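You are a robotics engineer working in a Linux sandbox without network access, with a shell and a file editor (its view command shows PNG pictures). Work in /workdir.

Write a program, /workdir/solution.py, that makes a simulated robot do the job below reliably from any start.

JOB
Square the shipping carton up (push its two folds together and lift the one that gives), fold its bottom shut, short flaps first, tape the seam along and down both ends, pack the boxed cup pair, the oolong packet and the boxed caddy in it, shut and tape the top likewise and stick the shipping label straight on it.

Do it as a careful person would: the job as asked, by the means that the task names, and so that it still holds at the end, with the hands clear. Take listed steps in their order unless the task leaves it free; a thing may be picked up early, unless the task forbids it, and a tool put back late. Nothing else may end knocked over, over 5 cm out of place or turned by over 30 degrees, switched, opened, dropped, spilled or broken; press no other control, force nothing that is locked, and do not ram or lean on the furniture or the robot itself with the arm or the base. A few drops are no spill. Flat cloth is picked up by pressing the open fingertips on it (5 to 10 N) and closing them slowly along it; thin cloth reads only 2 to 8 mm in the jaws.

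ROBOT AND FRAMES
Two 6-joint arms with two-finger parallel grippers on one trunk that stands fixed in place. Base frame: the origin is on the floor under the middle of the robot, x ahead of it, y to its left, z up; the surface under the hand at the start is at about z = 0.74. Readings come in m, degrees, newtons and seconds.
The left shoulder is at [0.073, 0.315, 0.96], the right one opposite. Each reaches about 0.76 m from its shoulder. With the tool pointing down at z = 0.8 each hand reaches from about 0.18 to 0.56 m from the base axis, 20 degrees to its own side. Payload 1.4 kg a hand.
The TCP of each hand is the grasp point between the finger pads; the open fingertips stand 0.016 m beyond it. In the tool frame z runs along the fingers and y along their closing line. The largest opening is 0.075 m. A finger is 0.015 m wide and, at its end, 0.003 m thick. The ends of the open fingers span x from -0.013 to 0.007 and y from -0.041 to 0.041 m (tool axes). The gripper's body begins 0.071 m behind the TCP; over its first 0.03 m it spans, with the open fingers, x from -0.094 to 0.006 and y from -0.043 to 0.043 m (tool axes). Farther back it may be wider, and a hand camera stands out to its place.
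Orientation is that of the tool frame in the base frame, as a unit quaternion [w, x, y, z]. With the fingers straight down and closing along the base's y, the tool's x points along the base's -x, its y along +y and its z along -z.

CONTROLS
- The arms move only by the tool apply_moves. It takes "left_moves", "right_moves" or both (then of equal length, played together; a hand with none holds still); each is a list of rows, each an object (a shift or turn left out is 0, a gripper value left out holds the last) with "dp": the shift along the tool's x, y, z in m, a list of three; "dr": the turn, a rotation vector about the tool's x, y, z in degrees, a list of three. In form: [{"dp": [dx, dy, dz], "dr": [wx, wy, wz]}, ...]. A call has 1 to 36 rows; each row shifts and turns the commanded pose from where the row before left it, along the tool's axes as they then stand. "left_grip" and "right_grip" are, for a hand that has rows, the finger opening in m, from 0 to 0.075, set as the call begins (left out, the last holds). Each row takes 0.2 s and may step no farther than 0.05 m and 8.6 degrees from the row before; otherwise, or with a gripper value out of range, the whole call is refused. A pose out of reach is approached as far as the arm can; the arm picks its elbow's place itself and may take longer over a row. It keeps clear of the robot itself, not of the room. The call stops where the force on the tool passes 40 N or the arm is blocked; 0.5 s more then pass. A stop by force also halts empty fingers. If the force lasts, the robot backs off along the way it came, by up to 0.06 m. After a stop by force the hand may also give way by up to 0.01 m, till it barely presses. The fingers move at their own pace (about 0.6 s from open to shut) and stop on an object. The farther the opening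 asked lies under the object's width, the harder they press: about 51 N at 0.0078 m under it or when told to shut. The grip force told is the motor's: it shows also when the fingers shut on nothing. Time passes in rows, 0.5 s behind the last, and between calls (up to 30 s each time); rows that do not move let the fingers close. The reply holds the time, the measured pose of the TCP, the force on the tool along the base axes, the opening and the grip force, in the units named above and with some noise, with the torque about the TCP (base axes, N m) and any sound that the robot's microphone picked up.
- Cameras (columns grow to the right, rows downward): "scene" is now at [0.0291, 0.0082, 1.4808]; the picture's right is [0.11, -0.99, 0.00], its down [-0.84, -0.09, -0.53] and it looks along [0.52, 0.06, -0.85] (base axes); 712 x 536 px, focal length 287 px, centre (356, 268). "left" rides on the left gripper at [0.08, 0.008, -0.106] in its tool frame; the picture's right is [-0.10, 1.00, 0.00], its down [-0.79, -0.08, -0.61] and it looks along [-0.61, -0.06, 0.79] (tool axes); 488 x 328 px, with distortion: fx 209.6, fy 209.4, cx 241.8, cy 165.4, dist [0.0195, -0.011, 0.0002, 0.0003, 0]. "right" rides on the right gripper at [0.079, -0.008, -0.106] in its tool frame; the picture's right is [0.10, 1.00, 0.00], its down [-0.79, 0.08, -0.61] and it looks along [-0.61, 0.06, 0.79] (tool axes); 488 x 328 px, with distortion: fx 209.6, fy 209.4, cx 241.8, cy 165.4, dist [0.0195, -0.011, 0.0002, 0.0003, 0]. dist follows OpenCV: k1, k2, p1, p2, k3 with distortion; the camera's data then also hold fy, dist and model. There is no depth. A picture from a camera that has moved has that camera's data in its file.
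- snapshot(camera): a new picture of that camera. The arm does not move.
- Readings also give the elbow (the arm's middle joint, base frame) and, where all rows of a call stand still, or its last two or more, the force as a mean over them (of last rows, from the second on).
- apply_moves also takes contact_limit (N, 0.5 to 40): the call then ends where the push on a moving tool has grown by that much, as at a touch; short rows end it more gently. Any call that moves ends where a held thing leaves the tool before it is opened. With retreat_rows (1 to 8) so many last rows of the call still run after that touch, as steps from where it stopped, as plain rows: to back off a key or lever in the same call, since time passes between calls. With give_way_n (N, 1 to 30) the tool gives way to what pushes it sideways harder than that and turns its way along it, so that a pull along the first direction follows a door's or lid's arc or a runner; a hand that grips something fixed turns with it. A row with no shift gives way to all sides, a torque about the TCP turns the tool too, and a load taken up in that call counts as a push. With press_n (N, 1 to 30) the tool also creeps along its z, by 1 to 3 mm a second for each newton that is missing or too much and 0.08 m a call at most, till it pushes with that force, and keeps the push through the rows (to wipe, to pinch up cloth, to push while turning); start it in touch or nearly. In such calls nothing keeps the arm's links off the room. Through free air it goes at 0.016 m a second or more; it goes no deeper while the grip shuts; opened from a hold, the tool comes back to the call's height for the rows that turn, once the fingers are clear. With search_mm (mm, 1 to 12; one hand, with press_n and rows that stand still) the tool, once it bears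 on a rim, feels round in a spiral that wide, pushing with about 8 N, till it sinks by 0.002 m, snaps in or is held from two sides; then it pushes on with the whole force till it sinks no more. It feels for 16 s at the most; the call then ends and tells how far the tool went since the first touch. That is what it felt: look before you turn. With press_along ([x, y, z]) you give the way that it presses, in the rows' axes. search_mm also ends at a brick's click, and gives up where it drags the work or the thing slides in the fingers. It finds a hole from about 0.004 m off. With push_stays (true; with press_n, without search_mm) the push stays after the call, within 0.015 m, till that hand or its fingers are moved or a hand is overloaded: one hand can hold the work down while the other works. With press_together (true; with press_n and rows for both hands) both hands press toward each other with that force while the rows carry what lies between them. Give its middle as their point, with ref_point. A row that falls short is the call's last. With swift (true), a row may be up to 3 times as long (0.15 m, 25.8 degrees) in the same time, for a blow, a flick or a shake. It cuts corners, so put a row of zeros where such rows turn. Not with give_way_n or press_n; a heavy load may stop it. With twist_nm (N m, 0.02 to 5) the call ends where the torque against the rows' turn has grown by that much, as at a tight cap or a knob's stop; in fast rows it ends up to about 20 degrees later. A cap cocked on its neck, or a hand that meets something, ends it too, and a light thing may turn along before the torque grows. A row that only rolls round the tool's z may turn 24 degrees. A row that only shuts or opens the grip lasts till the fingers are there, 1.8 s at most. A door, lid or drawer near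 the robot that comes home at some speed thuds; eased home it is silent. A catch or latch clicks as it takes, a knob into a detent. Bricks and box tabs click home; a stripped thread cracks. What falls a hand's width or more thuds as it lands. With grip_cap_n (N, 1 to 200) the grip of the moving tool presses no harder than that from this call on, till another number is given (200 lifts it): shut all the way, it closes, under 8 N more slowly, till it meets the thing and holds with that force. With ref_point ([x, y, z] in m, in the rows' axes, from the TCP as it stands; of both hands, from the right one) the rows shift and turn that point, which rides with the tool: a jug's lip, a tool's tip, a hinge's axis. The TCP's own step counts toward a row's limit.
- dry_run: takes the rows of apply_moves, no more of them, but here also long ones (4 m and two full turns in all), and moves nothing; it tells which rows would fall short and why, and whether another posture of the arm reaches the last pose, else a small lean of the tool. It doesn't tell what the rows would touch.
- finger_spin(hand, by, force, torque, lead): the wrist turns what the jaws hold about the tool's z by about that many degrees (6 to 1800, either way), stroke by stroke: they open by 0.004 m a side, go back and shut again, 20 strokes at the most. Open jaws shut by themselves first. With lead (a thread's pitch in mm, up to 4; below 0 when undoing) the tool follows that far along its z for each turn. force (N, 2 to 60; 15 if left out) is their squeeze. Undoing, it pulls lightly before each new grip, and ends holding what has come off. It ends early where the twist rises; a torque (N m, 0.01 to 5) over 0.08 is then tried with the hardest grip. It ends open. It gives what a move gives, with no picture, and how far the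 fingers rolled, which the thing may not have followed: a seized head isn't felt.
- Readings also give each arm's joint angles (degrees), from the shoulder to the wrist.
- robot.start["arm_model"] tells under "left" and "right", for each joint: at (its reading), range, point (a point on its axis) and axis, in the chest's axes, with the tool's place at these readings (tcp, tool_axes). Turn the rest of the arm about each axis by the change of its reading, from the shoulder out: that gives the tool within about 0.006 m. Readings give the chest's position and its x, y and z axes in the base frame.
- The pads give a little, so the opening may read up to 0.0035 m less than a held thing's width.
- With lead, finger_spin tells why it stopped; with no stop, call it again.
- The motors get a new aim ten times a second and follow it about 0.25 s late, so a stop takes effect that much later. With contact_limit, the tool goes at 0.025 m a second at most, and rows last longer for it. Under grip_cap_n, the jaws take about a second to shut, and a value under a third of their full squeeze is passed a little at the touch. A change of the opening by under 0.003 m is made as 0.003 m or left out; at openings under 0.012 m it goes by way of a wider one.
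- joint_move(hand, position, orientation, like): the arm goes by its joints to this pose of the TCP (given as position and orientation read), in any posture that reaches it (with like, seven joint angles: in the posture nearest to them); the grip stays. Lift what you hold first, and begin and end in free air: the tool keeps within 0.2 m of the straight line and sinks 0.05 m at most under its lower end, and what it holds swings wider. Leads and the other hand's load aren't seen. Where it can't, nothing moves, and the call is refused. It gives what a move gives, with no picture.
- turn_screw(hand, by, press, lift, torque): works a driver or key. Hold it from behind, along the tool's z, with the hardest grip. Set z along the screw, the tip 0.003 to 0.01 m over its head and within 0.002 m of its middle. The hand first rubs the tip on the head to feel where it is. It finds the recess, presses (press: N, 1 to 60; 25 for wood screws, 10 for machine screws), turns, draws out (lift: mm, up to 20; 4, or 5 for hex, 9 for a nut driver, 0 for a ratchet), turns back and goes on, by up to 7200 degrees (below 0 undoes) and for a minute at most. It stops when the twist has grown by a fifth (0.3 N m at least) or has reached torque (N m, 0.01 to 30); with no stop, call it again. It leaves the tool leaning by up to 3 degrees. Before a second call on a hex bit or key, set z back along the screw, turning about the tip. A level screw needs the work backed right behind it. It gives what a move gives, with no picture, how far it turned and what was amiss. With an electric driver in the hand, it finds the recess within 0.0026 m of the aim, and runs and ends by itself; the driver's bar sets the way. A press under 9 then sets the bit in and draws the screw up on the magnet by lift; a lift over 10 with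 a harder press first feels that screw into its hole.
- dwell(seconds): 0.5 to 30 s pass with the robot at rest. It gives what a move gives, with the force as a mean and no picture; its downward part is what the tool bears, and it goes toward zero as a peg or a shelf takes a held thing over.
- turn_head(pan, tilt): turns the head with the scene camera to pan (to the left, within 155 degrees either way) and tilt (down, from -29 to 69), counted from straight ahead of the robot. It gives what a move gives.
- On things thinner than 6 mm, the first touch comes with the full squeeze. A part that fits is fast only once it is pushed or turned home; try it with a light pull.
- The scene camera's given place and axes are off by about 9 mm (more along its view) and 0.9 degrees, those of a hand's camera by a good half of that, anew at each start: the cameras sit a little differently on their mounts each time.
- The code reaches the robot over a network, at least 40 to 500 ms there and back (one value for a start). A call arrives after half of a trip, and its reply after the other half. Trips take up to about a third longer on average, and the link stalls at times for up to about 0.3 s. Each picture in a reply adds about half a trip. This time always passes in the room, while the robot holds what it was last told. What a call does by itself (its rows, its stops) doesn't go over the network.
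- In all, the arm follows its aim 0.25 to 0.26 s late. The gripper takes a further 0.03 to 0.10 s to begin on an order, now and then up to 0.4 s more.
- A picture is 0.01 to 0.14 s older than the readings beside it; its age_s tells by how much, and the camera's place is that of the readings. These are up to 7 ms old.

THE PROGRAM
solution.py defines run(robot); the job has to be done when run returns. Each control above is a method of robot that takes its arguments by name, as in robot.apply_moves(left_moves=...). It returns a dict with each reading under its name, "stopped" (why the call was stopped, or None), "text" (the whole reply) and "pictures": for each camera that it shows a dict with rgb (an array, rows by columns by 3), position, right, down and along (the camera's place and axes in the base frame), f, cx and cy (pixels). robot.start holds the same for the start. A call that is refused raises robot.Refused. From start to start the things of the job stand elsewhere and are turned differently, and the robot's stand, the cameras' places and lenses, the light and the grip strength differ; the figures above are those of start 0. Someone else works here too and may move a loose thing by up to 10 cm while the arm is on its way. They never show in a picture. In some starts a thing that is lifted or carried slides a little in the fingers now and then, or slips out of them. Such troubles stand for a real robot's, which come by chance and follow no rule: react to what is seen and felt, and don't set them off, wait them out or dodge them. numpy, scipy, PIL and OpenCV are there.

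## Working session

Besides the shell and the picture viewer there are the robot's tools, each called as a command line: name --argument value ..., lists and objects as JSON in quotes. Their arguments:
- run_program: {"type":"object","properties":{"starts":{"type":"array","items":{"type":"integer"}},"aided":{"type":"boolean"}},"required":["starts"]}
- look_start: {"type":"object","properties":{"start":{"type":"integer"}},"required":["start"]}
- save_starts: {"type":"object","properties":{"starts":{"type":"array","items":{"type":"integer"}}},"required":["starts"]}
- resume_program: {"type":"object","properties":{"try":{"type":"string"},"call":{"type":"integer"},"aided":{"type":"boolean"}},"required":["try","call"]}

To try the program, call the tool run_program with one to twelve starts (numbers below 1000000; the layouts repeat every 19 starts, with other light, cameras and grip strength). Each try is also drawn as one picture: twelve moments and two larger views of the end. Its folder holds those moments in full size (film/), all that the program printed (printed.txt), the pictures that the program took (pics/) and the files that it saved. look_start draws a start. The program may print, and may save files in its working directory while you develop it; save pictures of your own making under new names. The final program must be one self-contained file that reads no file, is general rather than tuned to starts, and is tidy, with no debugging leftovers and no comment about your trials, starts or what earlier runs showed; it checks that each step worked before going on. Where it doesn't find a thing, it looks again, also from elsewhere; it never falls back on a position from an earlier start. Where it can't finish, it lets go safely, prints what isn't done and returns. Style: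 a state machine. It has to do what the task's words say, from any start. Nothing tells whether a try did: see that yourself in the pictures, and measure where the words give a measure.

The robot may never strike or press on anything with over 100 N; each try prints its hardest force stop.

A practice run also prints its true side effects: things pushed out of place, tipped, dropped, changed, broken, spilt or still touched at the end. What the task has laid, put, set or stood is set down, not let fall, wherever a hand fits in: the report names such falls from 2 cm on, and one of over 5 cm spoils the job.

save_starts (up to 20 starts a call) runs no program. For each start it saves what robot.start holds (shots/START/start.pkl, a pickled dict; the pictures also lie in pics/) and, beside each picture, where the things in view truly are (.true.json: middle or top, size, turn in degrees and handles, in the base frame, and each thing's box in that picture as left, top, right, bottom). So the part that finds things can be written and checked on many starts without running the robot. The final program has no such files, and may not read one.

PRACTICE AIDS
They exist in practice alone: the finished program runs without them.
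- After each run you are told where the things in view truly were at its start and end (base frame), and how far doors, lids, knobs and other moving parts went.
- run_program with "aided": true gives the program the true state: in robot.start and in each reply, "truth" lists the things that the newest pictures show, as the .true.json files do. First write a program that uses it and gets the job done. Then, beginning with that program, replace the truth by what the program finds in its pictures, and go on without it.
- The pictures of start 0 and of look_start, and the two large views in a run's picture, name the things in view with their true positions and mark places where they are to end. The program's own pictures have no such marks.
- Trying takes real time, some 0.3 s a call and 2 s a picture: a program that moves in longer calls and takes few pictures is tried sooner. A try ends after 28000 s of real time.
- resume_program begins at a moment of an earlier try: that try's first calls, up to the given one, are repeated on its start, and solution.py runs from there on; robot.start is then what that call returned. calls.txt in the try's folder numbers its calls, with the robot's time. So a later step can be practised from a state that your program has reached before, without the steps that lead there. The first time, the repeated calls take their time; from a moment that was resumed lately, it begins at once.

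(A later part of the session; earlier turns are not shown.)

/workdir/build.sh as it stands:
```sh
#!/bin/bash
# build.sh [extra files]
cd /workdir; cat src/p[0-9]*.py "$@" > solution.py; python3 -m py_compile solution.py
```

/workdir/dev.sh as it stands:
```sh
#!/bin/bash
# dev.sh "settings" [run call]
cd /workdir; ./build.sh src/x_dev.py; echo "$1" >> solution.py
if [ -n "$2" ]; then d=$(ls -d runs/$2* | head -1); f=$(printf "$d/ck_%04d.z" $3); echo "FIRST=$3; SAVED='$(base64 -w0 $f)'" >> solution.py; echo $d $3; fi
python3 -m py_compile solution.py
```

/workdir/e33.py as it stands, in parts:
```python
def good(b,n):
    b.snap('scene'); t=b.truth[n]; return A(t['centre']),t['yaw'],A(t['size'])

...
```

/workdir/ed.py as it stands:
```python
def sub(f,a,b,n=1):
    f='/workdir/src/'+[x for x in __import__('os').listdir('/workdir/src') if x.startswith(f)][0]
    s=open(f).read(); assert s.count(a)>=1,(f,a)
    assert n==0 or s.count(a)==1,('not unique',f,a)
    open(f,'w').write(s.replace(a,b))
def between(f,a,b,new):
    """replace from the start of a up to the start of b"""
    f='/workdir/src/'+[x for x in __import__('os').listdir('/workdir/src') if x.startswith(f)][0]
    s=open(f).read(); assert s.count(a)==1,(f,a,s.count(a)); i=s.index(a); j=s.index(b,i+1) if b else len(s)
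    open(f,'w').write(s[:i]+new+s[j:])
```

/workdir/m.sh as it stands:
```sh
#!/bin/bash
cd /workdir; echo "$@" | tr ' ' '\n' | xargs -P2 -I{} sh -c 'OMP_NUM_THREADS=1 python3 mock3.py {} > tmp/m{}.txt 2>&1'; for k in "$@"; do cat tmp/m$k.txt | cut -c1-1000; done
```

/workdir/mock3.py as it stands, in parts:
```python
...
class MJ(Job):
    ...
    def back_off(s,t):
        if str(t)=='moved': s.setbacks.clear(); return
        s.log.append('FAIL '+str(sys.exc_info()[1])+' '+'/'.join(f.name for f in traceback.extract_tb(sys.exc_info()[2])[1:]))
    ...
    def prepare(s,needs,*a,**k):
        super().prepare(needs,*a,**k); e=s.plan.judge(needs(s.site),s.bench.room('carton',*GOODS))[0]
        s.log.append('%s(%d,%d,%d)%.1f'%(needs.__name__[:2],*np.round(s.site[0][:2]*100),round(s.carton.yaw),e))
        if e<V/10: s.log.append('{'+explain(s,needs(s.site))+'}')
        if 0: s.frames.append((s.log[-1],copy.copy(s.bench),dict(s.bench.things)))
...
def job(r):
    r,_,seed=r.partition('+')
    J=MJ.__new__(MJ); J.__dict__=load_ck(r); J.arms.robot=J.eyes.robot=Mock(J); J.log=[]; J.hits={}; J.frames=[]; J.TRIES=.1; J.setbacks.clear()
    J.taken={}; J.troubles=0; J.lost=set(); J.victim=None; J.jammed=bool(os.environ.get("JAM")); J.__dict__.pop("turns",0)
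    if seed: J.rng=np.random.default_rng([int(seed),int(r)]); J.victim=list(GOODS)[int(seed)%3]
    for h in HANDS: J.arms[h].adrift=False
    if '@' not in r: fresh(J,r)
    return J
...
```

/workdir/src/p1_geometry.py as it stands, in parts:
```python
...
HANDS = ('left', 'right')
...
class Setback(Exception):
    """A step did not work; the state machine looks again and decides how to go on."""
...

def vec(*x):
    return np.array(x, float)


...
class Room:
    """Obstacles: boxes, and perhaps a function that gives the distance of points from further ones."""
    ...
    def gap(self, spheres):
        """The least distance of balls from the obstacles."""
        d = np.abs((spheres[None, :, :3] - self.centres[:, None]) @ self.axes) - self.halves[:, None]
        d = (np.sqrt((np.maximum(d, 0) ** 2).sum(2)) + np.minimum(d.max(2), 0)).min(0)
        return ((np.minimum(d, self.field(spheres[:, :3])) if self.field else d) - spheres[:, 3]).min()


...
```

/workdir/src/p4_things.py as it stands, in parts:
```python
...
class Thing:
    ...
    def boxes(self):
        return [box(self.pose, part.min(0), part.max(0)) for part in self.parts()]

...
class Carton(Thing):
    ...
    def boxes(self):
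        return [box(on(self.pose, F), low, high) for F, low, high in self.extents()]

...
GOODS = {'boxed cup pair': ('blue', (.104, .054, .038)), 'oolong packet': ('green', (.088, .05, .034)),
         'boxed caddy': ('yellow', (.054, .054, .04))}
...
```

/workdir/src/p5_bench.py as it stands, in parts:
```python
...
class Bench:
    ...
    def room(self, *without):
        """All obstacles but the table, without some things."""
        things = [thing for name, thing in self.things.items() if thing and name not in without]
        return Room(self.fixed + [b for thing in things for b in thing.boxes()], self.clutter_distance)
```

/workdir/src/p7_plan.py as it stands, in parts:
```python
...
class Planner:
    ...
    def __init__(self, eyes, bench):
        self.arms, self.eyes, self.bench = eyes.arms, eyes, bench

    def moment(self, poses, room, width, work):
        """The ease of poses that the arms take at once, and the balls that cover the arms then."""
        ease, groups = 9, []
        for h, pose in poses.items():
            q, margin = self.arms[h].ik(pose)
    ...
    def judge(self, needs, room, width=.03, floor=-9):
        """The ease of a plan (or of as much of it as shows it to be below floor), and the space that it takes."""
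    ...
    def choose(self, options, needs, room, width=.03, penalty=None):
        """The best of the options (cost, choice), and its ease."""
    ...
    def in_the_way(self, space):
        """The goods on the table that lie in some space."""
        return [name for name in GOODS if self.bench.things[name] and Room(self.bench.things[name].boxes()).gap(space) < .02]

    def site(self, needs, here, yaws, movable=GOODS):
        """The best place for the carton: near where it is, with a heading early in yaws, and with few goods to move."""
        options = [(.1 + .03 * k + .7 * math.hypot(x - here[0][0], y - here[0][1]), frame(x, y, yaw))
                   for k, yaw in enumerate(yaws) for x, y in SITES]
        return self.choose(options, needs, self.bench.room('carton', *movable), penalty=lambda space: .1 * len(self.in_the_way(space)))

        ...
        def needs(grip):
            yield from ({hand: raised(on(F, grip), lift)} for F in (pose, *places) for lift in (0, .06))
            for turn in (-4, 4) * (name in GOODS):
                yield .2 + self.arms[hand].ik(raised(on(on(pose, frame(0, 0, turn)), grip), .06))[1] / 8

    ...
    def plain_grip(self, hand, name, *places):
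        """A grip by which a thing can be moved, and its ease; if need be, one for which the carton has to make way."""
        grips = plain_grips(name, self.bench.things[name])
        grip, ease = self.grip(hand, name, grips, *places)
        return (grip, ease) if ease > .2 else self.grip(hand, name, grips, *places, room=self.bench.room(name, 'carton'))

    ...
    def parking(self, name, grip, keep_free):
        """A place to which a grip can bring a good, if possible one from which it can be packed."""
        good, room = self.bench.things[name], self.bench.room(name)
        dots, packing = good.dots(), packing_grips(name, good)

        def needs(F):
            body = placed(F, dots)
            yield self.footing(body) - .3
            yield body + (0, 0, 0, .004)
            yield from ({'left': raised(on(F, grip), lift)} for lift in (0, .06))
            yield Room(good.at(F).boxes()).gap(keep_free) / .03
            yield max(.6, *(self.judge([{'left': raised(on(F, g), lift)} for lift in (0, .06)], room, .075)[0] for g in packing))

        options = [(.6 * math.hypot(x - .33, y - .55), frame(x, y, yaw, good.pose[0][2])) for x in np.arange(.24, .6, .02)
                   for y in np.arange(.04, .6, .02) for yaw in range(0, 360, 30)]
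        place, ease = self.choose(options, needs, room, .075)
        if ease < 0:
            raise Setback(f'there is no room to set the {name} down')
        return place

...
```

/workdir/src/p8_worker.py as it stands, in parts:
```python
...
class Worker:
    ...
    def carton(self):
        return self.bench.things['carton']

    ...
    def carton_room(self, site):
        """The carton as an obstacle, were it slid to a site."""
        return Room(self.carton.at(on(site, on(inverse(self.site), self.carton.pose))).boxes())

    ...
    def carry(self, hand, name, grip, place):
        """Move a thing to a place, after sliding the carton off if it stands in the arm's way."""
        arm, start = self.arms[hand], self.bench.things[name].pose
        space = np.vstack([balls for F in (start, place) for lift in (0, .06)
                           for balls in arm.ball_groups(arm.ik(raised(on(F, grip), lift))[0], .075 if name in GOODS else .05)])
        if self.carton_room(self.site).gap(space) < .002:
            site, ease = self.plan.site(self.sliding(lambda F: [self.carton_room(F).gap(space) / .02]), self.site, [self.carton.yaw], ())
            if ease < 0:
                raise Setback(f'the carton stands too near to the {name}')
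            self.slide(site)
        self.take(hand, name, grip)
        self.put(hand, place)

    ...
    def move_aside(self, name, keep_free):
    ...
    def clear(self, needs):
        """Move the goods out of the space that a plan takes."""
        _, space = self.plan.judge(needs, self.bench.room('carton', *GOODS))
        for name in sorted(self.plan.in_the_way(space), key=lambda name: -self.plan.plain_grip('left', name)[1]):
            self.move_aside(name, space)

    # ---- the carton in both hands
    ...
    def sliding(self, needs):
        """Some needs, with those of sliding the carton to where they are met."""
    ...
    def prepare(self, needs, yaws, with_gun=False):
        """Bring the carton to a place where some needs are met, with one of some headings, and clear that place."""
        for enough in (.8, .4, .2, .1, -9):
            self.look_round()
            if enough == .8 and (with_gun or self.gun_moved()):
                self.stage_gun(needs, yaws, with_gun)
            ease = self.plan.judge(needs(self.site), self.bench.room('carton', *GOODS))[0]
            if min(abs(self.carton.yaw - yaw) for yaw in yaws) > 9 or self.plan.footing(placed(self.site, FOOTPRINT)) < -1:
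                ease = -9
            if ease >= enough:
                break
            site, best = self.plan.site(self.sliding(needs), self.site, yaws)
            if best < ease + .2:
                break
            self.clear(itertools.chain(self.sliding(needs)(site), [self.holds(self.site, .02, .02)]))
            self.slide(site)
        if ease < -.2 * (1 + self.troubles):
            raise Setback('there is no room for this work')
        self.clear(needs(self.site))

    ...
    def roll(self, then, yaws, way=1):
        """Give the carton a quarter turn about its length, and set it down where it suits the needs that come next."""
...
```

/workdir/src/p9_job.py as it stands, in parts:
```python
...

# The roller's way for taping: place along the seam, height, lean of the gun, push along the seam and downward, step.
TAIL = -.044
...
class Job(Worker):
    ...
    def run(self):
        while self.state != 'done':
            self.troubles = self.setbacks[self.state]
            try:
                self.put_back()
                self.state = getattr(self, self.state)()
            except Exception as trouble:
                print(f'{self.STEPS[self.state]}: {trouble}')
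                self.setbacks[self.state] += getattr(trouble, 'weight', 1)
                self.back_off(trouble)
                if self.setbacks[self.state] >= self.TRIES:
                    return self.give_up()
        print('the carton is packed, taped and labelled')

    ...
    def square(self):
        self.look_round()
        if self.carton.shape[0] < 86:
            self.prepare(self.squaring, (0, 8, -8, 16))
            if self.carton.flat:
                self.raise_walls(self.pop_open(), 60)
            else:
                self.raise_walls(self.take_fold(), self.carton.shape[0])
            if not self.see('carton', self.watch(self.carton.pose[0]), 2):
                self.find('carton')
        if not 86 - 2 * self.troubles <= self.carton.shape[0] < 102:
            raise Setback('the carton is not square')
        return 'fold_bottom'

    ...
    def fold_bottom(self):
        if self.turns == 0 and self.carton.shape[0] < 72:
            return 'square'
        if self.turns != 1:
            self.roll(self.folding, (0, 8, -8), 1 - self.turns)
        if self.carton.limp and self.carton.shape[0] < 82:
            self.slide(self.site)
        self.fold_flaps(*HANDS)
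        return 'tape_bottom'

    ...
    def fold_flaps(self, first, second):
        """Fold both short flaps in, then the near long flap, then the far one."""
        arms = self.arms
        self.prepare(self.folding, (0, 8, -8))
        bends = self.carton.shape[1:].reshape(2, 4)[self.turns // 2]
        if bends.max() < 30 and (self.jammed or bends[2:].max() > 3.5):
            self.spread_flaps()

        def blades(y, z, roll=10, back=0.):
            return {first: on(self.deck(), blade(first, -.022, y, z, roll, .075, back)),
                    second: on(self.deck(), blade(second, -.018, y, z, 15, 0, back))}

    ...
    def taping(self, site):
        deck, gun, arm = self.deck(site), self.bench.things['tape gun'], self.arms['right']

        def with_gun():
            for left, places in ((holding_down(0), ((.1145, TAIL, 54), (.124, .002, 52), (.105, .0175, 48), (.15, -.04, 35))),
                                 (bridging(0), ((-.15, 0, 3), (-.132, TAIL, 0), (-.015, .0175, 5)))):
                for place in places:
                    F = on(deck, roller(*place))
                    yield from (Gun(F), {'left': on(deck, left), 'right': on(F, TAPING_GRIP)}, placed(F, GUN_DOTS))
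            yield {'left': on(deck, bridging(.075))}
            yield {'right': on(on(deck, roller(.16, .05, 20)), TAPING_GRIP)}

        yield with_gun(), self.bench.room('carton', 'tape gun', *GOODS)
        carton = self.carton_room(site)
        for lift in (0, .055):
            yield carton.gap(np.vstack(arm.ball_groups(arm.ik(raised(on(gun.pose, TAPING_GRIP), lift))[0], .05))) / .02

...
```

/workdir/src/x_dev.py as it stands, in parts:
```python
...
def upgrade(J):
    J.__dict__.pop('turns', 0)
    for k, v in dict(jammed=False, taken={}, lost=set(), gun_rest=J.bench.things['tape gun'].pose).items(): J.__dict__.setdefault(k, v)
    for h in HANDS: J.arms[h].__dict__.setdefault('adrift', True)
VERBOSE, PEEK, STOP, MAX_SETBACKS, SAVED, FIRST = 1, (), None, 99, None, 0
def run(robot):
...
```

```bash
cd /workdir && cat > tmp/e.py <<'E'
from ed import *
sub('p9',"self.roll(self.folding, (0, 8, -8), 1 - self.turns)","self.roll(self.folding, SQUARE_ON, 1 - self.turns)")
sub('p9',"self.prepare(self.folding, (0, 8, -8))","self.prepare(self.folding, SQUARE_ON)")
sub('p9',"self.prepare(self.squaring, (0, 8, -8, 16))","self.prepare(self.squaring, SQUARE_ON)")
sub('p9',"""# The roller's way for taping""","""SQUARE_ON = (0, 8, -8, 16)                     # headings of the carton for squaring and folding, best first

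# The roller's way for taping""")
sub('p1',"""def vec(*x):""","""class Cramped(Mishap):
    \"\"\"There is no room to move a good.\"\"\"


def vec(*x):""")
sub('p7',"""        self.arms, self.eyes, self.bench = eyes.arms, eyes, bench
""","""        self.arms, self.eyes, self.bench = eyes.arms, eyes, bench
        self.movable = set(GOODS)              # the goods that a plan may count on moving aside

    def work_room(self, *without):
        return self.bench.room('carton', *self.movable, *without)
""")
sub('p7',"""        return [name for name in GOODS if self.bench.things[name] and Room(self.bench.things[name].boxes()).gap(space) < .02]""",
"""        return [name for name in GOODS if name in self.movable and self.bench.things[name]
                and Room(self.bench.things[name].boxes()).gap(space) < .02]""")
sub('p7',"def site(self, needs, here, yaws, movable=GOODS):","def site(self, needs, here, yaws, room=None):")
sub('p7',"self.choose(options, needs, self.bench.room('carton', *movable), penalty=","self.choose(options, needs, room or self.work_room(), penalty=")
sub('p7',"raise Setback(f'there is no room to set the {name} down')","raise Cramped(f'there is no room to set the {name} down')")
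sub('p8',"""            site, ease = self.plan.site(self.sliding(lambda F: [self.carton_room(F).gap(space) / .02]), self.site, [self.carton.yaw], ())
            if ease < 0:
                raise Setback(""","""            site, ease = self.plan.site(self.sliding(lambda F: [self.carton_room(F).gap(space) / .02]), self.site,
                                        [self.carton.yaw], self.bench.room('carton'))
            if ease < 0:
                raise (Cramped if name in GOODS else Setback)(""")
sub('p8',"""        if ease < 0:
            raise Setback(f'there is no room to take the {name}')""","""        if ease < 0:
            raise Cramped(f'there is no room to take the {name}')""")
sub('p8',"""        _, space = self.plan.judge(needs, self.bench.room('carton', *GOODS))
        for name in sorted(self.plan.in_the_way(space), key=lambda name: -self.plan.plain_grip('left', name)[1]):
            self.move_aside(name, space)
""","""        _, space = self.plan.judge(needs, self.plan.work_room())
        for name in sorted(self.plan.in_the_way(space), key=lambda name: -min(.6, self.plan.plain_grip('left', name)[1])):
            try:
                self.move_aside(name, space)
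            except Cramped:
                self.plan.movable.remove(name)
                raise
""")
sub('p8',"ease = self.plan.judge(needs(self.site), self.bench.room('carton', *GOODS))[0]","ease = self.plan.judge(needs(self.site), self.plan.work_room())[0]")
sub('p8',"""            if best < ease + .2:
                break
""","""            if best < max(ease + .2, least):
                break
""")
sub('p8',"""        for enough in (.8, .4, .2, .1, -9):
""","""        least = -.2 * (1 + self.troubles)
        for enough in (.8, .4, .2, .1, -9):
""")
sub('p8',"""        if ease < -.2 * (1 + self.troubles):
""","""        if ease < least:
            self.plan.movable = set(GOODS)
""")
sub('p9',"yield with_gun(), self.bench.room('carton', 'tape gun', *GOODS)","yield with_gun(), self.plan.work_room('tape gun')")
sub('p9',"""                self.state = getattr(self, self.state)()
""","""                self.state = getattr(self, self.state)()
                self.plan.movable = set(GOODS)
""")
sub('x_dev',"    for h in HANDS: J.arms[h].__dict__.setdefault('adrift', True)","    for h in HANDS: J.arms[h].__dict__.setdefault('adrift', True)\n    J.plan.movable = set(GOODS)")
E
PYTHONPATH=. python3 tmp/e.py; sed -i 's/J.troubles=0;/J.troubles=0; J.plan.movable=set(GOODS);/; s/J.TRIES=.1;/J.TRIES=.95;/' mock3.py; sed -i "s/s.setbacks.clear(); return/s.setbacks.clear(); return/" mock3.py; ./build.sh; ./m.sh 4 16 12 6 4+1 4+2 12+0 16+0
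```

```text
4 [gun 44,-41,-50] [air] [ket] > [air] sq(44,12,8)1.1 <l(42,19,8)1.3 fo(45,7,0)1.3 > ta(48,-9,55)1.1 > <l(54,-8,0)1.3 <l(56,-8,0)1.3 > pa(45,19,-10)1.0 pa(45,19,-10)0.3 [ket] pa(45,19,-10)1.0 pa(45,19,-10)0.3 [ddy] pa(45,19,-10)1.0 > fo(47,13,8)1.3 > ta(48,-9,55)1.1 > la(48,-2,5)1.3 [gun 66,-29,0] | 525 calls 32s 
16 [gun 39,-47,-50] [air] [ket] [ddy] > [ket] sq(33,3,0)0.6 <l(33,10,0)1.3 fo(34,0,0)1.3 > ta(39,-12,50)1.0 > <l(34,1,0)1.3 <l(38,4,10)1.3 > pa(38,9,-10)0.3 [air] pa(38,9,-10)1.0 pa(38,9,-10)0.3 [ket] pa(38,9,-10)1.0 pa(38,9,-10)0.3 [ddy] pa(38,9,-10)1.0 > fo(38,15,16)1.0 > > ta(39,-11,50)0.8 > la(36,-8,5)1.3 [gun 47,-35,-1] | 568 calls 74s square/take/r/body:-2 square/put/r/body:-2 tidy/put/r/body:-2
12 [gun 33,-55,-64] [ket] [ddy] [drag air]  [air] > [air] [ddy] sq(34,-5,0)0.6 [air] <l(34,2,0)1.3 fo(34,3,0)1.3 > ta(36,-18,50)0.9 > <l(34,-5,0)1.3 [air] [air] <l(38,-2,0)1.3 [ket] [ddy] > pa(36,7,-20)1.0 pa(36,7,-20)1.0 > pa(36,1,-30)0.6 > fo(39,10,8)1.0 > ta(38,-20,45)1.0 > la(34,-14,5)1.3 [gun 46,-44,0] | 614 calls 99s square/take/r/body:-11 square/put/r/body:-10 tidy/put/r/body:-11
6 [air] [ket] [ddy] > sq(36,0,0)0.9 [gun 34,-53,-71] <l(36,7,0)1.2 fo(36,6,0)1.3 [gun 24,-52,-85] > ta(38,-14,45)0.4 > <l(36,-3,0)1.3 <l(38,-2,0)1.3 [air] > pa(38,10,-10)1.0 > pa(38,6,-30)1.0 pa(38,6,-30)0.3 [ddy] pa(38,6,-30)1.0 > fo(41,10,8)1.2 > ta(38,-18,45)0.3 > la(34,-8,5)1.3 [gun 51,-45,3] | 552 calls 116s 
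4+1 [gun 44,-41,-50] [air] [ket] <<ket to 51,33>> [ket] > [air] sq(44,12,8)1.1 <l(42,19,8)1.3 fo(45,7,0)1.3 > ta(48,-9,55)1.1 > <l(54,-8,0)1.3 <l(56,-8,0)1.3 > pa(45,19,-10)1.0 pa(45,19,-10)0.3 [ket] pa(45,19,-10)1.0 pa(45,19,-10)0.3 [ddy] pa(45,19,-10)1.0 | 347 calls 25s 
4+2 [gun 44,-41,-50] [air] [ket] > [air] sq(44,12,8)1.1 <l(42,19,8)1.3 fo(45,7,0)1.3 > ta(48,-9,55)1.1 > <l(54,-8,0)1.3 <l(56,-8,0)1.3 > pa(45,19,-10)1.0 pa(45,19,-10)0.3 [ket] pa(45,19,-10)1.0 pa(45,19,-10)0.3 [ddy] <<ddy to 59,38>> pa(45,19,-10)0.3 [ddy] pa(45,19,-10)1.0 | 346 calls 24s 
12+0 [gun 33,-55,-64] [ket] [ddy] [drag air] <<air to 27,15>> [air] > [air] sq(34,-6,0)0.6 [air] <l(34,1,0)1.3 fo(34,1,0)1.3 > ta(36,-18,50)0.9 > <l(34,-5,0)1.3 [air] [air] <l(38,-2,0)1.3 [air] > pa(36,7,-20)1.0 pa(36,7,-20)1.0 pa(36,7,-20)1.0 | 388 calls 50s 
16+0 [gun 39,-47,-50] [air] <<air to 27,34>> [ddy] [air] [ket] > [ket] [air] sq(33,3,0)0.6 [air] <l(33,10,0)1.3 fo(34,0,0)1.3 > ta(39,-12,50)1.0 > <l(34,1,0)1.3 [air] [air] <l(36,10,0)1.3 [ket] [ddy] pa(36,12,-10)1.0 pa(36,12,-10)0.3 [ket] pa(36,12,-10)1.0 pa(36,12,-10)1.0 | 418 calls 35s 
```

```bash
cd /workdir && V=5 python3 mock3.py 6 | cut -c1-1500; ./dev.sh "MAX_SETBACKS=5"
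```

```text
6 [air] [ket] [ddy] > sq(36,0,0)0.9 [gun 34,-53,-71] <l(36,7,0)1.2 fo(36,6,0)1.3 [gun 24,-52,-85] > ta(38,-14,45)0.4 {1 num 0.4, 0(4r body9 0.6, 1r body9 0.8, 17 balls 1.0) 0.6, 2 num 1.9} > <l(36,-3,0)1.3 <l(38,-2,0)1.3 [air] > pa(38,10,-10)1.0 > pa(38,6,-30)1.0 pa(38,6,-30)0.3 {12 num 0.3, 4l work 1.1, 9l joint4 1.3} [ddy] pa(38,6,-30)1.0 > fo(41,10,8)1.2 > ta(38,-18,45)0.3 {1 num 0.3, 2 num 0.8, 0(17 balls 1.2, 2 ballsbody 1.3, 4r body10 1.6) 1.1} > la(34,-8,5)1.3 [gun 51,-45,3] | 552 calls 116s 
```

run_program --starts '[57,58,61,62,63,66,67,69,70,71,73,75]' --aided true

```text
start 57: the program ran to its end; ended at 1770 s after 949 calls; force stops 0; side effects: none; picture: runs/085_start57/film.png
truly, at the start (base frame, m): shipping carton middle [0.422, 0.078, 0.742], turned -93.0 degrees; boxed cup pair middle [0.329, 0.247, 0.759], turned 157.0 degrees; shipping carton inside top [0.38, 0.08, 0.813], turned -93.0 degrees; oolong packet middle [0.51, 0.299, 0.757], turned -54.0 degrees; boxed caddy middle [0.57, 0.409, 0.76], turned 164.0 degrees; shipping label middle [0.629, -0.315, 0.815], turned -88.0 degrees; shipping carton back bottom flap middle [0.331, -0.058, 0.751], turned to 0.0 degrees (shut 90.0, open 0.0); shipping carton back wall middle [0.415, -0.062, 0.751], turned to 178.0 degrees (shut 90.0, open 0.0); shipping carton left bottom flap middle [0.343, 0.112, 0.748], turned to 0.0 degrees (shut 90.0, open 0.0); shipping carton front bottom flap middle [0.338, 0.082, 0.742], turned to 0.0 degrees (shut 90.0, open 0.0); shipping carton left wall middle [0.423, 0.108, 0.748], turned to 2.0 degrees (shut 90.0, open 0.0); shipping carton back top flap middle [0.499, -0.066, 0.751], turned to 0.0 degrees (shut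 90.0, open 0.0); shipping carton left top flap middle [0.503, 0.104, 0.748], turned to 0.0 degrees (shut 90.0, open 0.0); shipping carton front top flap middle [0.505, 0.074, 0.742], turned to 0.0 degrees (shut 90.0, open 0.0); red tape gun middle [0.426, -0.277, 0.769], turned 4.0 degrees; millstone lid middle [0.345, 0.51, 0.752], turned 90.0 degrees
truly, at the end (base frame, m): shipping carton middle [0.476, 0.003, 0.79], turned -84.0 degrees; shipping label middle [0.37, -0.009, 0.84], turned 7.0 degrees; tasting cup middle [0.24, -0.5, 0.754], turned 90.0 degrees; tasting cup middle [0.32, -0.5, 0.754], turned 90.0 degrees; tasting cup middle [0.24, -0.58, 0.754], turned 90.0 degrees; millstone lid middle [0.345, 0.51, 0.752], turned 90.0 degrees; tasting cup middle [0.32, -0.58, 0.754], turned 90.0 degrees; tasting cup middle [0.4, -0.5, 0.754], turned 90.0 degrees; infuser basket middle [0.335, 0.6, 0.758], turned 90.0 degrees; tasting cup middle [0.4, -0.58, 0.754], turned 90.0 degrees; red tape gun middle [0.428, -0.276, 0.769], turned 4.0 degrees; millstone bowl middle [0.475, 0.524, 0.771], turned -30.0 degrees; little teapot middle [0.489, -0.543, 0.765], turned -82.0 degrees; shipping carton right wall middle [0.416, -0.106, 0.79], turned to 90.0 degrees (shut 90.0, open 0.0); shipping carton left wall middle [0.393, 0.096, 0.79], turned to 90.0 degrees (shut 90.0, open 0.0); shipping carton right top flap middle [0.412, -0.071, 0.834], turned to 89.8 degrees (shut 90.0, open 0.0)
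truly, parts that move: shipping carton back bottom flap turns from 90 (shut) to 0 (open) degrees: 0 at the start, -1.3 to 90.3 on the way, 90 at the end; shipping carton back wall turns from 90 (shut) to 0 (open) degrees: 178 at the start, 45 to 178 on the way, 90 at the end; shipping carton left bottom flap turns from 90 (shut) to 0 (open) degrees: 0 at the start, 0 to 105.8 on the way, 89.7 at the end; shipping carton front bottom flap turns from 90 (shut) to 0 (open) degrees: 0 at the start, 0 to 90.4 on the way, 90 at the end; shipping carton left wall turns from 90 (shut) to 0 (open) degrees: 2 at the start, 2 to 135 on the way, 90 at the end; shipping carton back top flap turns from 90 (shut) to 0 (open) degrees: 0 at the start, 0 to 90.3 on the way, 90.2 at the end; shipping carton left top flap turns from 90 (shut) to 0 (open) degrees: 0 at the start, 0 to 101.4 on the way, 89.8 at the end; shipping carton front top flap turns from 90 (shut) to 0 (open) degrees: 0 at the start, -4.9 to 90.3 on the way, 90.1 at the end
squaring the carton: the carton has not opened
squaring the carton: the carton has not opened
taping the top: the tape gun has slid in the fingers
the carton is packed, taped and labelled

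start 58: the program ran to its end; ended at 2078 s after 1059 calls; force stops 0; side effects: none; picture: runs/085_start58/film.png
truly, at the start (base frame, m): shipping carton middle [0.427, -0.006, 0.742], turned -76.0 degrees; boxed cup pair middle [0.467, 0.31, 0.759], turned 175.0 degrees; shipping carton inside top [0.386, -0.016, 0.813], turned -76.0 degrees; oolong packet middle [0.515, 0.208, 0.757], turned 43.0 degrees; boxed caddy middle [0.577, 0.317, 0.76], turned 152.0 degrees; shipping label middle [0.676, -0.386, 0.815], turned -90.0 degrees; infuser basket middle [0.385, 0.55, 0.758], turned 90.0 degrees; crank handle middle [0.385, 0.629, 0.77], turned 90.0 degrees; shipping carton back bottom flap middle [0.38, -0.162, 0.751], turned to 0.0 degrees (shut 90.0, open 0.0); shipping carton front bottom flap middle [0.346, -0.026, 0.742], turned to 0.0 degrees (shut 90.0, open 0.0); shipping carton left bottom flap middle [0.342, 0.004, 0.748], turned to 0.0 degrees (shut 90.0, open 0.0); millstone lid middle [0.395, 0.46, 0.752], turned 90.0 degrees; shipping carton back wall middle [0.461, -0.142, 0.751], turned to 178.0 degrees (shut 90.0, open 0.0); shipping carton left wall middle [0.42, 0.023, 0.748], turned to 2.0 degrees (shut 90.0, open 0.0); parts holder middle [0.385, 0.675, 0.757], turned -90.0 degrees; millstone bowl middle [0.525, 0.474, 0.771], turned -30.0 degrees
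truly, at the end (base frame, m): shipping carton middle [0.507, -0.001, 0.79], turned -85.0 degrees; shipping label middle [0.401, -0.01, 0.84], turned 5.0 degrees; tasting cup middle [0.29, -0.55, 0.754], turned 90.0 degrees; tasting cup middle [0.37, -0.55, 0.754], turned 90.0 degrees; millstone lid middle [0.395, 0.46, 0.752], turned 90.0 degrees; infuser basket middle [0.385, 0.55, 0.758], turned 90.0 degrees; tasting cup middle [0.29, -0.63, 0.754], turned 90.0 degrees; tasting cup middle [0.37, -0.63, 0.754], turned 90.0 degrees; tasting cup middle [0.45, -0.55, 0.754], turned 90.0 degrees; red tape gun middle [0.479, -0.341, 0.769], turned -2.0 degrees; crank handle middle [0.385, 0.629, 0.77], turned 90.0 degrees; tasting cup middle [0.45, -0.63, 0.754], turned 90.0 degrees; millstone bowl middle [0.525, 0.474, 0.771], turned -30.0 degrees; parts holder middle [0.385, 0.675, 0.757], turned -90.0 degrees; shipping carton right wall middle [0.446, -0.109, 0.79], turned to 89.9 degrees (shut 90.0, open 0.0); shipping carton right top flap middle [0.442, -0.074, 0.834], turned to 89.8 degrees (shut 90.0, open 0.0)
truly, parts that move: shipping carton back bottom flap turns from 90 (shut) to 0 (open) degrees: 0 at the start, -1.6 to 90.3 on the way, 90 at the end; shipping carton front bottom flap turns from 90 (shut) to 0 (open) degrees: 0 at the start, 0 to 90.4 on the way, 90 at the end; shipping carton left bottom flap turns from 90 (shut) to 0 (open) degrees: 0 at the start, 0 to 106.3 on the way, 89.7 at the end; shipping carton back wall turns from 90 (shut) to 0 (open) degrees: 178 at the start, 45 to 178 on the way, 90.1 at the end; shipping carton left wall turns from 90 (shut) to 0 (open) degrees: 2 at the start, 2 to 135 on the way, 89.9 at the end; shipping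 carton left top flap turns from 90 (shut) to 0 (open) degrees: 0 at the start, 0 to 101.3 on the way, 89.8 at the end; shipping carton front top flap turns from 90 (shut) to 0 (open) degrees: 0 at the start, -7.5 to 90.3 on the way, 90.1 at the end; shipping carton back top flap turns from 90 (shut) to 0 (open) degrees: 0 at the start, 0 to 90.3 on the way, 90.1 at the end
packing: what the left hand held has slipped out
packing: what the left hand held has slipped out
packing: there is no room to take the oolong packet
packing: the oolong packet is not where it was
packing: what the left hand held has slipped out
packing: what the left hand held has slipped out
the carton is packed, taped and labelled

start 61: the program ran to its end; ended at 1737 s after 949 calls; force stops 0; side effects: none; picture: runs/085_start61/film.png
truly, at the start (base frame, m): shipping carton middle [0.476, 0.105, 0.742], turned -76.0 degrees; boxed cup pair middle [0.46, 0.397, 0.759], turned -154.0 degrees; shipping carton inside top [0.435, 0.095, 0.813], turned -76.0 degrees; oolong packet middle [0.589, 0.274, 0.757], turned 7.0 degrees; boxed caddy middle [0.68, 0.384, 0.76], turned 14.0 degrees; shipping label middle [0.734, -0.338, 0.815], turned -90.0 degrees; infuser basket middle [0.435, 0.6, 0.758], turned 90.0 degrees; shipping carton back bottom flap middle [0.428, -0.05, 0.751], turned to 0.0 degrees (shut 90.0, open 0.0); crank handle middle [0.435, 0.679, 0.77], turned 90.0 degrees; millstone lid middle [0.445, 0.51, 0.752], turned 90.0 degrees; shipping carton front bottom flap middle [0.395, 0.085, 0.742], turned to 0.0 degrees (shut 90.0, open 0.0); shipping carton left bottom flap middle [0.391, 0.115, 0.748], turned to 0.0 degrees (shut 90.0, open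 0.0); parts holder middle [0.435, 0.725, 0.757], turned -90.0 degrees; shipping carton back wall middle [0.51, -0.03, 0.751], turned to 178.0 degrees (shut 90.0, open 0.0); shipping carton left wall middle [0.469, 0.135, 0.748], turned to 2.0 degrees (shut 90.0, open 0.0); millstone bowl middle [0.575, 0.524, 0.771], turned -30.0 degrees
truly, at the end (base frame, m): shipping carton middle [0.561, -0.017, 0.79], turned -85.0 degrees; shipping label middle [0.455, -0.026, 0.84], turned 5.0 degrees; tasting cup middle [0.34, -0.5, 0.754], turned 90.0 degrees; tasting cup middle [0.34, -0.58, 0.754], turned 90.0 degrees; tasting cup middle [0.42, -0.5, 0.754], turned 90.0 degrees; millstone lid middle [0.445, 0.51, 0.752], turned 90.0 degrees; tasting cup middle [0.42, -0.58, 0.754], turned 90.0 degrees; infuser basket middle [0.435, 0.6, 0.758], turned 90.0 degrees; tasting cup middle [0.5, -0.5, 0.754], turned 90.0 degrees; tasting cup middle [0.5, -0.58, 0.754], turned 90.0 degrees; millstone bowl middle [0.575, 0.524, 0.771], turned -30.0 degrees; red tape gun middle [0.529, -0.245, 0.769], turned -1.0 degrees
truly, parts that move: shipping carton back bottom flap turns from 90 (shut) to 0 (open) degrees: 0 at the start, -1 to 90.3 on the way, 90 at the end; shipping carton front bottom flap turns from 90 (shut) to 0 (open) degrees: 0 at the start, 0 to 90.3 on the way, 90 at the end; shipping carton left bottom flap turns from 90 (shut) to 0 (open) degrees: 0 at the start, 0 to 106.1 on the way, 89.7 at the end; shipping carton back wall turns from 90 (shut) to 0 (open) degrees: 178 at the start, 45 to 178 on the way, 90 at the end; shipping carton left wall turns from 90 (shut) to 0 (open) degrees: 2 at the start, 2 to 135 on the way, 90 at the end; shipping carton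 left top flap turns from 90 (shut) to 0 (open) degrees: 0 at the start, 0 to 101.3 on the way, 89.8 at the end; shipping carton front top flap turns from 90 (shut) to 0 (open) degrees: 0 at the start, -5.8 to 90.3 on the way, 90.1 at the end; shipping carton back top flap turns from 90 (shut) to 0 (open) degrees: 0 at the start, -2.4 to 90.3 on the way, 90.1 at the end
folding the bottom: the flaps are not folded in
the carton is packed, taped and labelled

start 62: the program ran to its end; ended at 1639 s after 935 calls; force stops 0; side effects: none; picture: runs/085_start62/film.png
truly, at the start (base frame, m): shipping carton middle [0.485, 0.125, 0.742], turned -90.0 degrees; boxed cup pair middle [0.399, 0.315, 0.759], turned -71.0 degrees; shipping carton inside top [0.443, 0.125, 0.813], turned -90.0 degrees; oolong packet middle [0.572, 0.315, 0.757], turned -108.0 degrees; boxed caddy middle [0.662, 0.374, 0.76], turned 99.0 degrees; shipping label middle [0.678, -0.285, 0.815], turned -90.0 degrees; shipping carton back bottom flap middle [0.401, -0.015, 0.751], turned to 0.0 degrees (shut 90.0, open 0.0); shipping carton back wall middle [0.485, -0.015, 0.751], turned to 178.0 degrees (shut 90.0, open 0.0); shipping carton front bottom flap middle [0.401, 0.125, 0.742], turned to 0.0 degrees (shut 90.0, open 0.0); shipping carton left bottom flap middle [0.405, 0.155, 0.748], turned to 0.0 degrees (shut 90.0, open 0.0); red tape gun middle [0.479, -0.24, 0.769], turned 0.0 degrees; shipping carton left wall middle [0.485, 0.155, 0.748], turned to 2.0 degrees (shut 90.0, open 0.0); shipping carton back top flap middle [0.569, -0.015, 0.751], turned to 0.0 degrees (shut 90.0, open 0.0); millstone lid middle [0.395, 0.56, 0.752], turned 90.0 degrees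; shipping carton left top flap middle [0.565, 0.155, 0.748], turned to 0.0 degrees (shut 90.0, open 0.0); millstone bowl middle [0.525, 0.574, 0.771], turned -30.0 degrees
truly, at the end (base frame, m): shipping carton middle [0.517, -0.013, 0.79], turned -85.0 degrees; shipping label middle [0.409, -0.022, 0.84], turned 4.0 degrees; tasting cup middle [0.29, -0.45, 0.754], turned 90.0 degrees; tasting cup middle [0.29, -0.53, 0.754], turned 90.0 degrees; tasting cup middle [0.37, -0.45, 0.754], turned 90.0 degrees; tasting cup middle [0.37, -0.53, 0.754], turned 90.0 degrees; tasting cup middle [0.45, -0.45, 0.754], turned 90.0 degrees; millstone lid middle [0.395, 0.56, 0.752], turned 90.0 degrees; tasting cup middle [0.45, -0.53, 0.754], turned 90.0 degrees; infuser basket middle [0.385, 0.65, 0.758], turned 90.0 degrees; red tape gun middle [0.48, -0.241, 0.769], turned -1.0 degrees; little teapot middle [0.539, -0.494, 0.765], turned -82.0 degrees; shipping carton right wall middle [0.455, -0.121, 0.79], turned to 90.0 degrees (shut 90.0, open 0.0); millstone bowl middle [0.525, 0.574, 0.771], turned -30.0 degrees; shipping carton right top flap middle [0.452, -0.085, 0.834], turned to 89.8 degrees (shut 90.0, open 0.0); shipping carton left wall middle [0.436, 0.082, 0.79], turned to 90.0 degrees (shut 90.0, open 0.0)
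truly, parts that move: shipping carton back bottom flap turns from 90 (shut) to 0 (open) degrees: 0 at the start, -0.1 to 90.4 on the way, 90 at the end; shipping carton back wall turns from 90 (shut) to 0 (open) degrees: 178 at the start, 45 to 178 on the way, 90 at the end; shipping carton front bottom flap turns from 90 (shut) to 0 (open) degrees: 0 at the start, 0 to 90.3 on the way, 90 at the end; shipping carton left bottom flap turns from 90 (shut) to 0 (open) degrees: 0 at the start, 0 to 104.9 on the way, 89.7 at the end; shipping carton left wall turns from 90 (shut) to 0 (open) degrees: 2 at the start, 2 to 135 on the way, 90 at the end; shipping carton back top flap turns from 90 (shut) to 0 (open) degrees: 0 at the start, 0 to 90.3 on the way, 90.1 at the end; shipping carton left top flap turns from 90 (shut) to 0 (open) degrees: 0 at the start, 0 to 101.4 on the way, 89.8 at the end; shipping carton front top flap turns from 90 (shut) to 0 (open) degrees: 0 at the start, -5 to 90.3 on the way, 90.1 at the end
squaring the carton: the carton has not opened
packing: there is no room to take the boxed caddy
the carton is packed, taped and labelled

start 63: the program ran to its end; ended at 1001 s after 438 calls; force stops 0; side effects: none; picture: runs/085_start63/film.png
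truly, at the start (base frame, m): shipping carton middle [0.329, -0.032, 0.742], turned -94.0 degrees; boxed cup pair middle [0.3, 0.202, 0.759], turned -160.0 degrees; shipping carton inside top [0.287, -0.029, 0.813], turned -94.0 degrees; oolong packet middle [0.421, 0.125, 0.757], turned 171.0 degrees; boxed caddy middle [0.463, 0.236, 0.76], turned 9.0 degrees; shipping label middle [0.581, -0.43, 0.815], turned -91.0 degrees; shipping carton back wall middle [0.318, -0.172, 0.751], turned to 178.0 degrees (shut 90.0, open 0.0); shipping carton back bottom flap middle [0.235, -0.165, 0.751], turned to 0.0 degrees (shut 90.0, open 0.0); shipping carton back top flap middle [0.402, -0.178, 0.751], turned to 0.0 degrees (shut 90.0, open 0.0); shipping carton left wall middle [0.332, -0.002, 0.748], turned to 2.0 degrees (shut 90.0, open 0.0); shipping carton front bottom flap middle [0.246, -0.026, 0.742], turned to 0.0 degrees (shut 90.0, open 0.0); shipping carton left bottom flap middle [0.252, 0.004, 0.748], turned to 0.0 degrees (shut 90.0, open 0.0); shipping carton front top flap middle [0.413, -0.039, 0.742], turned to 0.0 degrees (shut 90.0, open 0.0); shipping carton left top flap middle [0.411, -0.009, 0.748], turned to 0.0 degrees (shut 90.0, open 0.0); millstone bowl middle [0.425, 0.424, 0.771], turned -30.0 degrees; millstone lid middle [0.295, 0.41, 0.752], turned 90.0 degrees
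truly, at the end (base frame, m): shipping carton middle [0.409, 0.063, 0.885], turned -92.0 degrees; boxed cup pair middle [0.51, 0.333, 0.759], turned -60.0 degrees; oolong packet middle [0.268, 0.298, 0.757], turned 120.0 degrees; boxed caddy middle [0.428, 0.296, 0.76], turned 180.0 degrees; shipping label middle [0.582, -0.43, 0.822], turned -91.0 degrees; millstone lid middle [0.295, 0.41, 0.752], turned 90.0 degrees; infuser basket middle [0.285, 0.5, 0.758], turned 90.0 degrees; crank handle middle [0.285, 0.579, 0.77], turned 90.0 degrees; red tape gun middle [0.382, -0.405, 0.769], turned 1.0 degrees; millstone bowl middle [0.425, 0.424, 0.771], turned -30.0 degrees; tasting cup middle [0.19, -0.6, 0.754], turned 90.0 degrees; tasting cup middle [0.27, -0.6, 0.754], turned 90.0 degrees; shipping carton left top flap middle [0.332, 0.162, 0.813], turned to 0.9 degrees (shut 90.0, open 0.0); parts holder middle [0.285, 0.625, 0.757], turned -90.0 degrees; tasting cup middle [0.35, -0.6, 0.754], turned 90.0 degrees; shipping carton left wall middle [0.412, 0.16, 0.813], turned to 86.0 degrees (shut 90.0, open 0.0)
truly, parts that move: shipping carton back wall turns from 90 (shut) to 0 (open) degrees: 178 at the start, 45 to 178 on the way, 94 at the end; shipping carton back bottom flap turns from 90 (shut) to 0 (open) degrees: 0 at the start, -0.4 to 0 on the way, -0.4 at the end; shipping carton back top flap turns from 90 (shut) to 0 (open) degrees: 0 at the start, 0 to 3.9 on the way, 1.1 at the end; shipping carton left wall turns from 90 (shut) to 0 (open) degrees: 2 at the start, 2 to 135 on the way, 86 at the end; shipping carton front bottom flap turns from 90 (shut) to 0 (open) degrees: 0 at the start, 0 to 0.6 on the way, 0.5 at the end; shipping carton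 left bottom flap turns from 90 (shut) to 0 (open) degrees: 0 at the start, 0 to 0 on the way, -0 at the end; shipping carton front top flap turns from 90 (shut) to 0 (open) degrees: 0 at the start, 0 to 0.1 on the way, 0.1 at the end; shipping carton left top flap turns from 90 (shut) to 0 (open) degrees: 0 at the start, 0 to 1.9 on the way, 0.9 at the end
folding the bottom: the carton is not where it was
folding the bottom: the carton is not where it was
folding the bottom: the carton is not where it was
folding the bottom: the carton is not where it was
folding the bottom: the carton is not where it was
folding the bottom: the carton is not where it was
folding the bottom: the carton is not where it was
folding the bottom: the carton is not where it was
folding the bottom: the carton is not where it was
folding the bottom: the carton is not where it was
folding the bottom: the carton is not where it was
folding the bottom: the carton is not where it was
folding the bottom: the carton is not where it was
folding the bottom: the carton is not where it was
not done: folding the bottom, taping the bottom, packing, folding the top, taping the top, labelling, putting the tape gun back

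start 66: the program ran to its end; ended at 1533 s after 795 calls; force stops 0; side effects: pc caddy was dropped, not set down; picture: runs/085_start66/film.png
truly, at the start (base frame, m): shipping carton middle [0.416, -0.018, 0.742], turned -82.0 degrees; boxed cup pair middle [0.382, 0.282, 0.759], turned 160.0 degrees; shipping carton inside top [0.374, -0.023, 0.813], turned -82.0 degrees; oolong packet middle [0.361, 0.173, 0.757], turned 26.0 degrees; boxed caddy middle [0.504, 0.284, 0.76], turned -13.0 degrees; shipping label middle [0.631, -0.425, 0.815], turned -91.0 degrees; shipping carton back bottom flap middle [0.352, -0.168, 0.751], turned to 0.0 degrees (shut 90.0, open 0.0); shipping carton front bottom flap middle [0.333, -0.029, 0.742], turned to 0.0 degrees (shut 90.0, open 0.0); shipping carton left bottom flap middle [0.333, 0.001, 0.748], turned to 0.0 degrees (shut 90.0, open 0.0); shipping carton back wall middle [0.435, -0.156, 0.751], turned to 178.0 degrees (shut 90.0, open 0.0); shipping carton left wall middle [0.412, 0.012, 0.748], turned to 2.0 degrees (shut 90.0, open 0.0); shipping carton back top flap middle [0.518, -0.145, 0.751], turned to 0.0 degrees (shut 90.0, open 0.0); shipping carton front top flap middle [0.499, -0.006, 0.742], turned to 0.0 degrees (shut 90.0, open 0.0); shipping carton left top flap middle [0.491, 0.023, 0.748], turned to 0.0 degrees (shut 90.0, open 0.0); red tape gun middle [0.427, -0.36, 0.769], turned 3.0 degrees; carton leaflet middle [0.664, -0.05, 0.886], turned -93.0 degrees
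truly, at the end (base frame, m): shipping carton middle [0.477, -0.118, 0.79], turned -86.0 degrees; shipping label middle [0.372, -0.121, 0.84], turned 4.0 degrees; millstone lid middle [0.345, 0.41, 0.752], turned 90.0 degrees; infuser basket middle [0.335, 0.5, 0.758], turned 90.0 degrees; tasting cup middle [0.24, -0.6, 0.754], turned 90.0 degrees; shipping carton right top flap middle [0.41, -0.19, 0.834], turned to 89.8 degrees (shut 90.0, open 0.0); tasting cup middle [0.32, -0.6, 0.754], turned 90.0 degrees; shipping carton right wall middle [0.413, -0.225, 0.79], turned to 89.8 degrees (shut 90.0, open 0.0); red tape gun middle [0.443, -0.367, 0.769], turned 1.0 degrees; millstone bowl middle [0.475, 0.424, 0.771], turned -30.0 degrees; parts holder middle [0.335, 0.625, 0.757], turned -90.0 degrees; shipping carton back top flap middle [0.369, -0.126, 0.838], turned to 90.1 degrees (shut 90.0, open 0.0); shipping carton back wall middle [0.333, -0.129, 0.79], turned to 90.2 degrees (shut 90.0, open 0.0); tasting cup middle [0.4, -0.6, 0.754], turned 90.0 degrees; tasting cup middle [0.24, -0.68, 0.754], turned 90.0 degrees; tasting cup middle [0.32, -0.68, 0.754], turned 90.0 degrees
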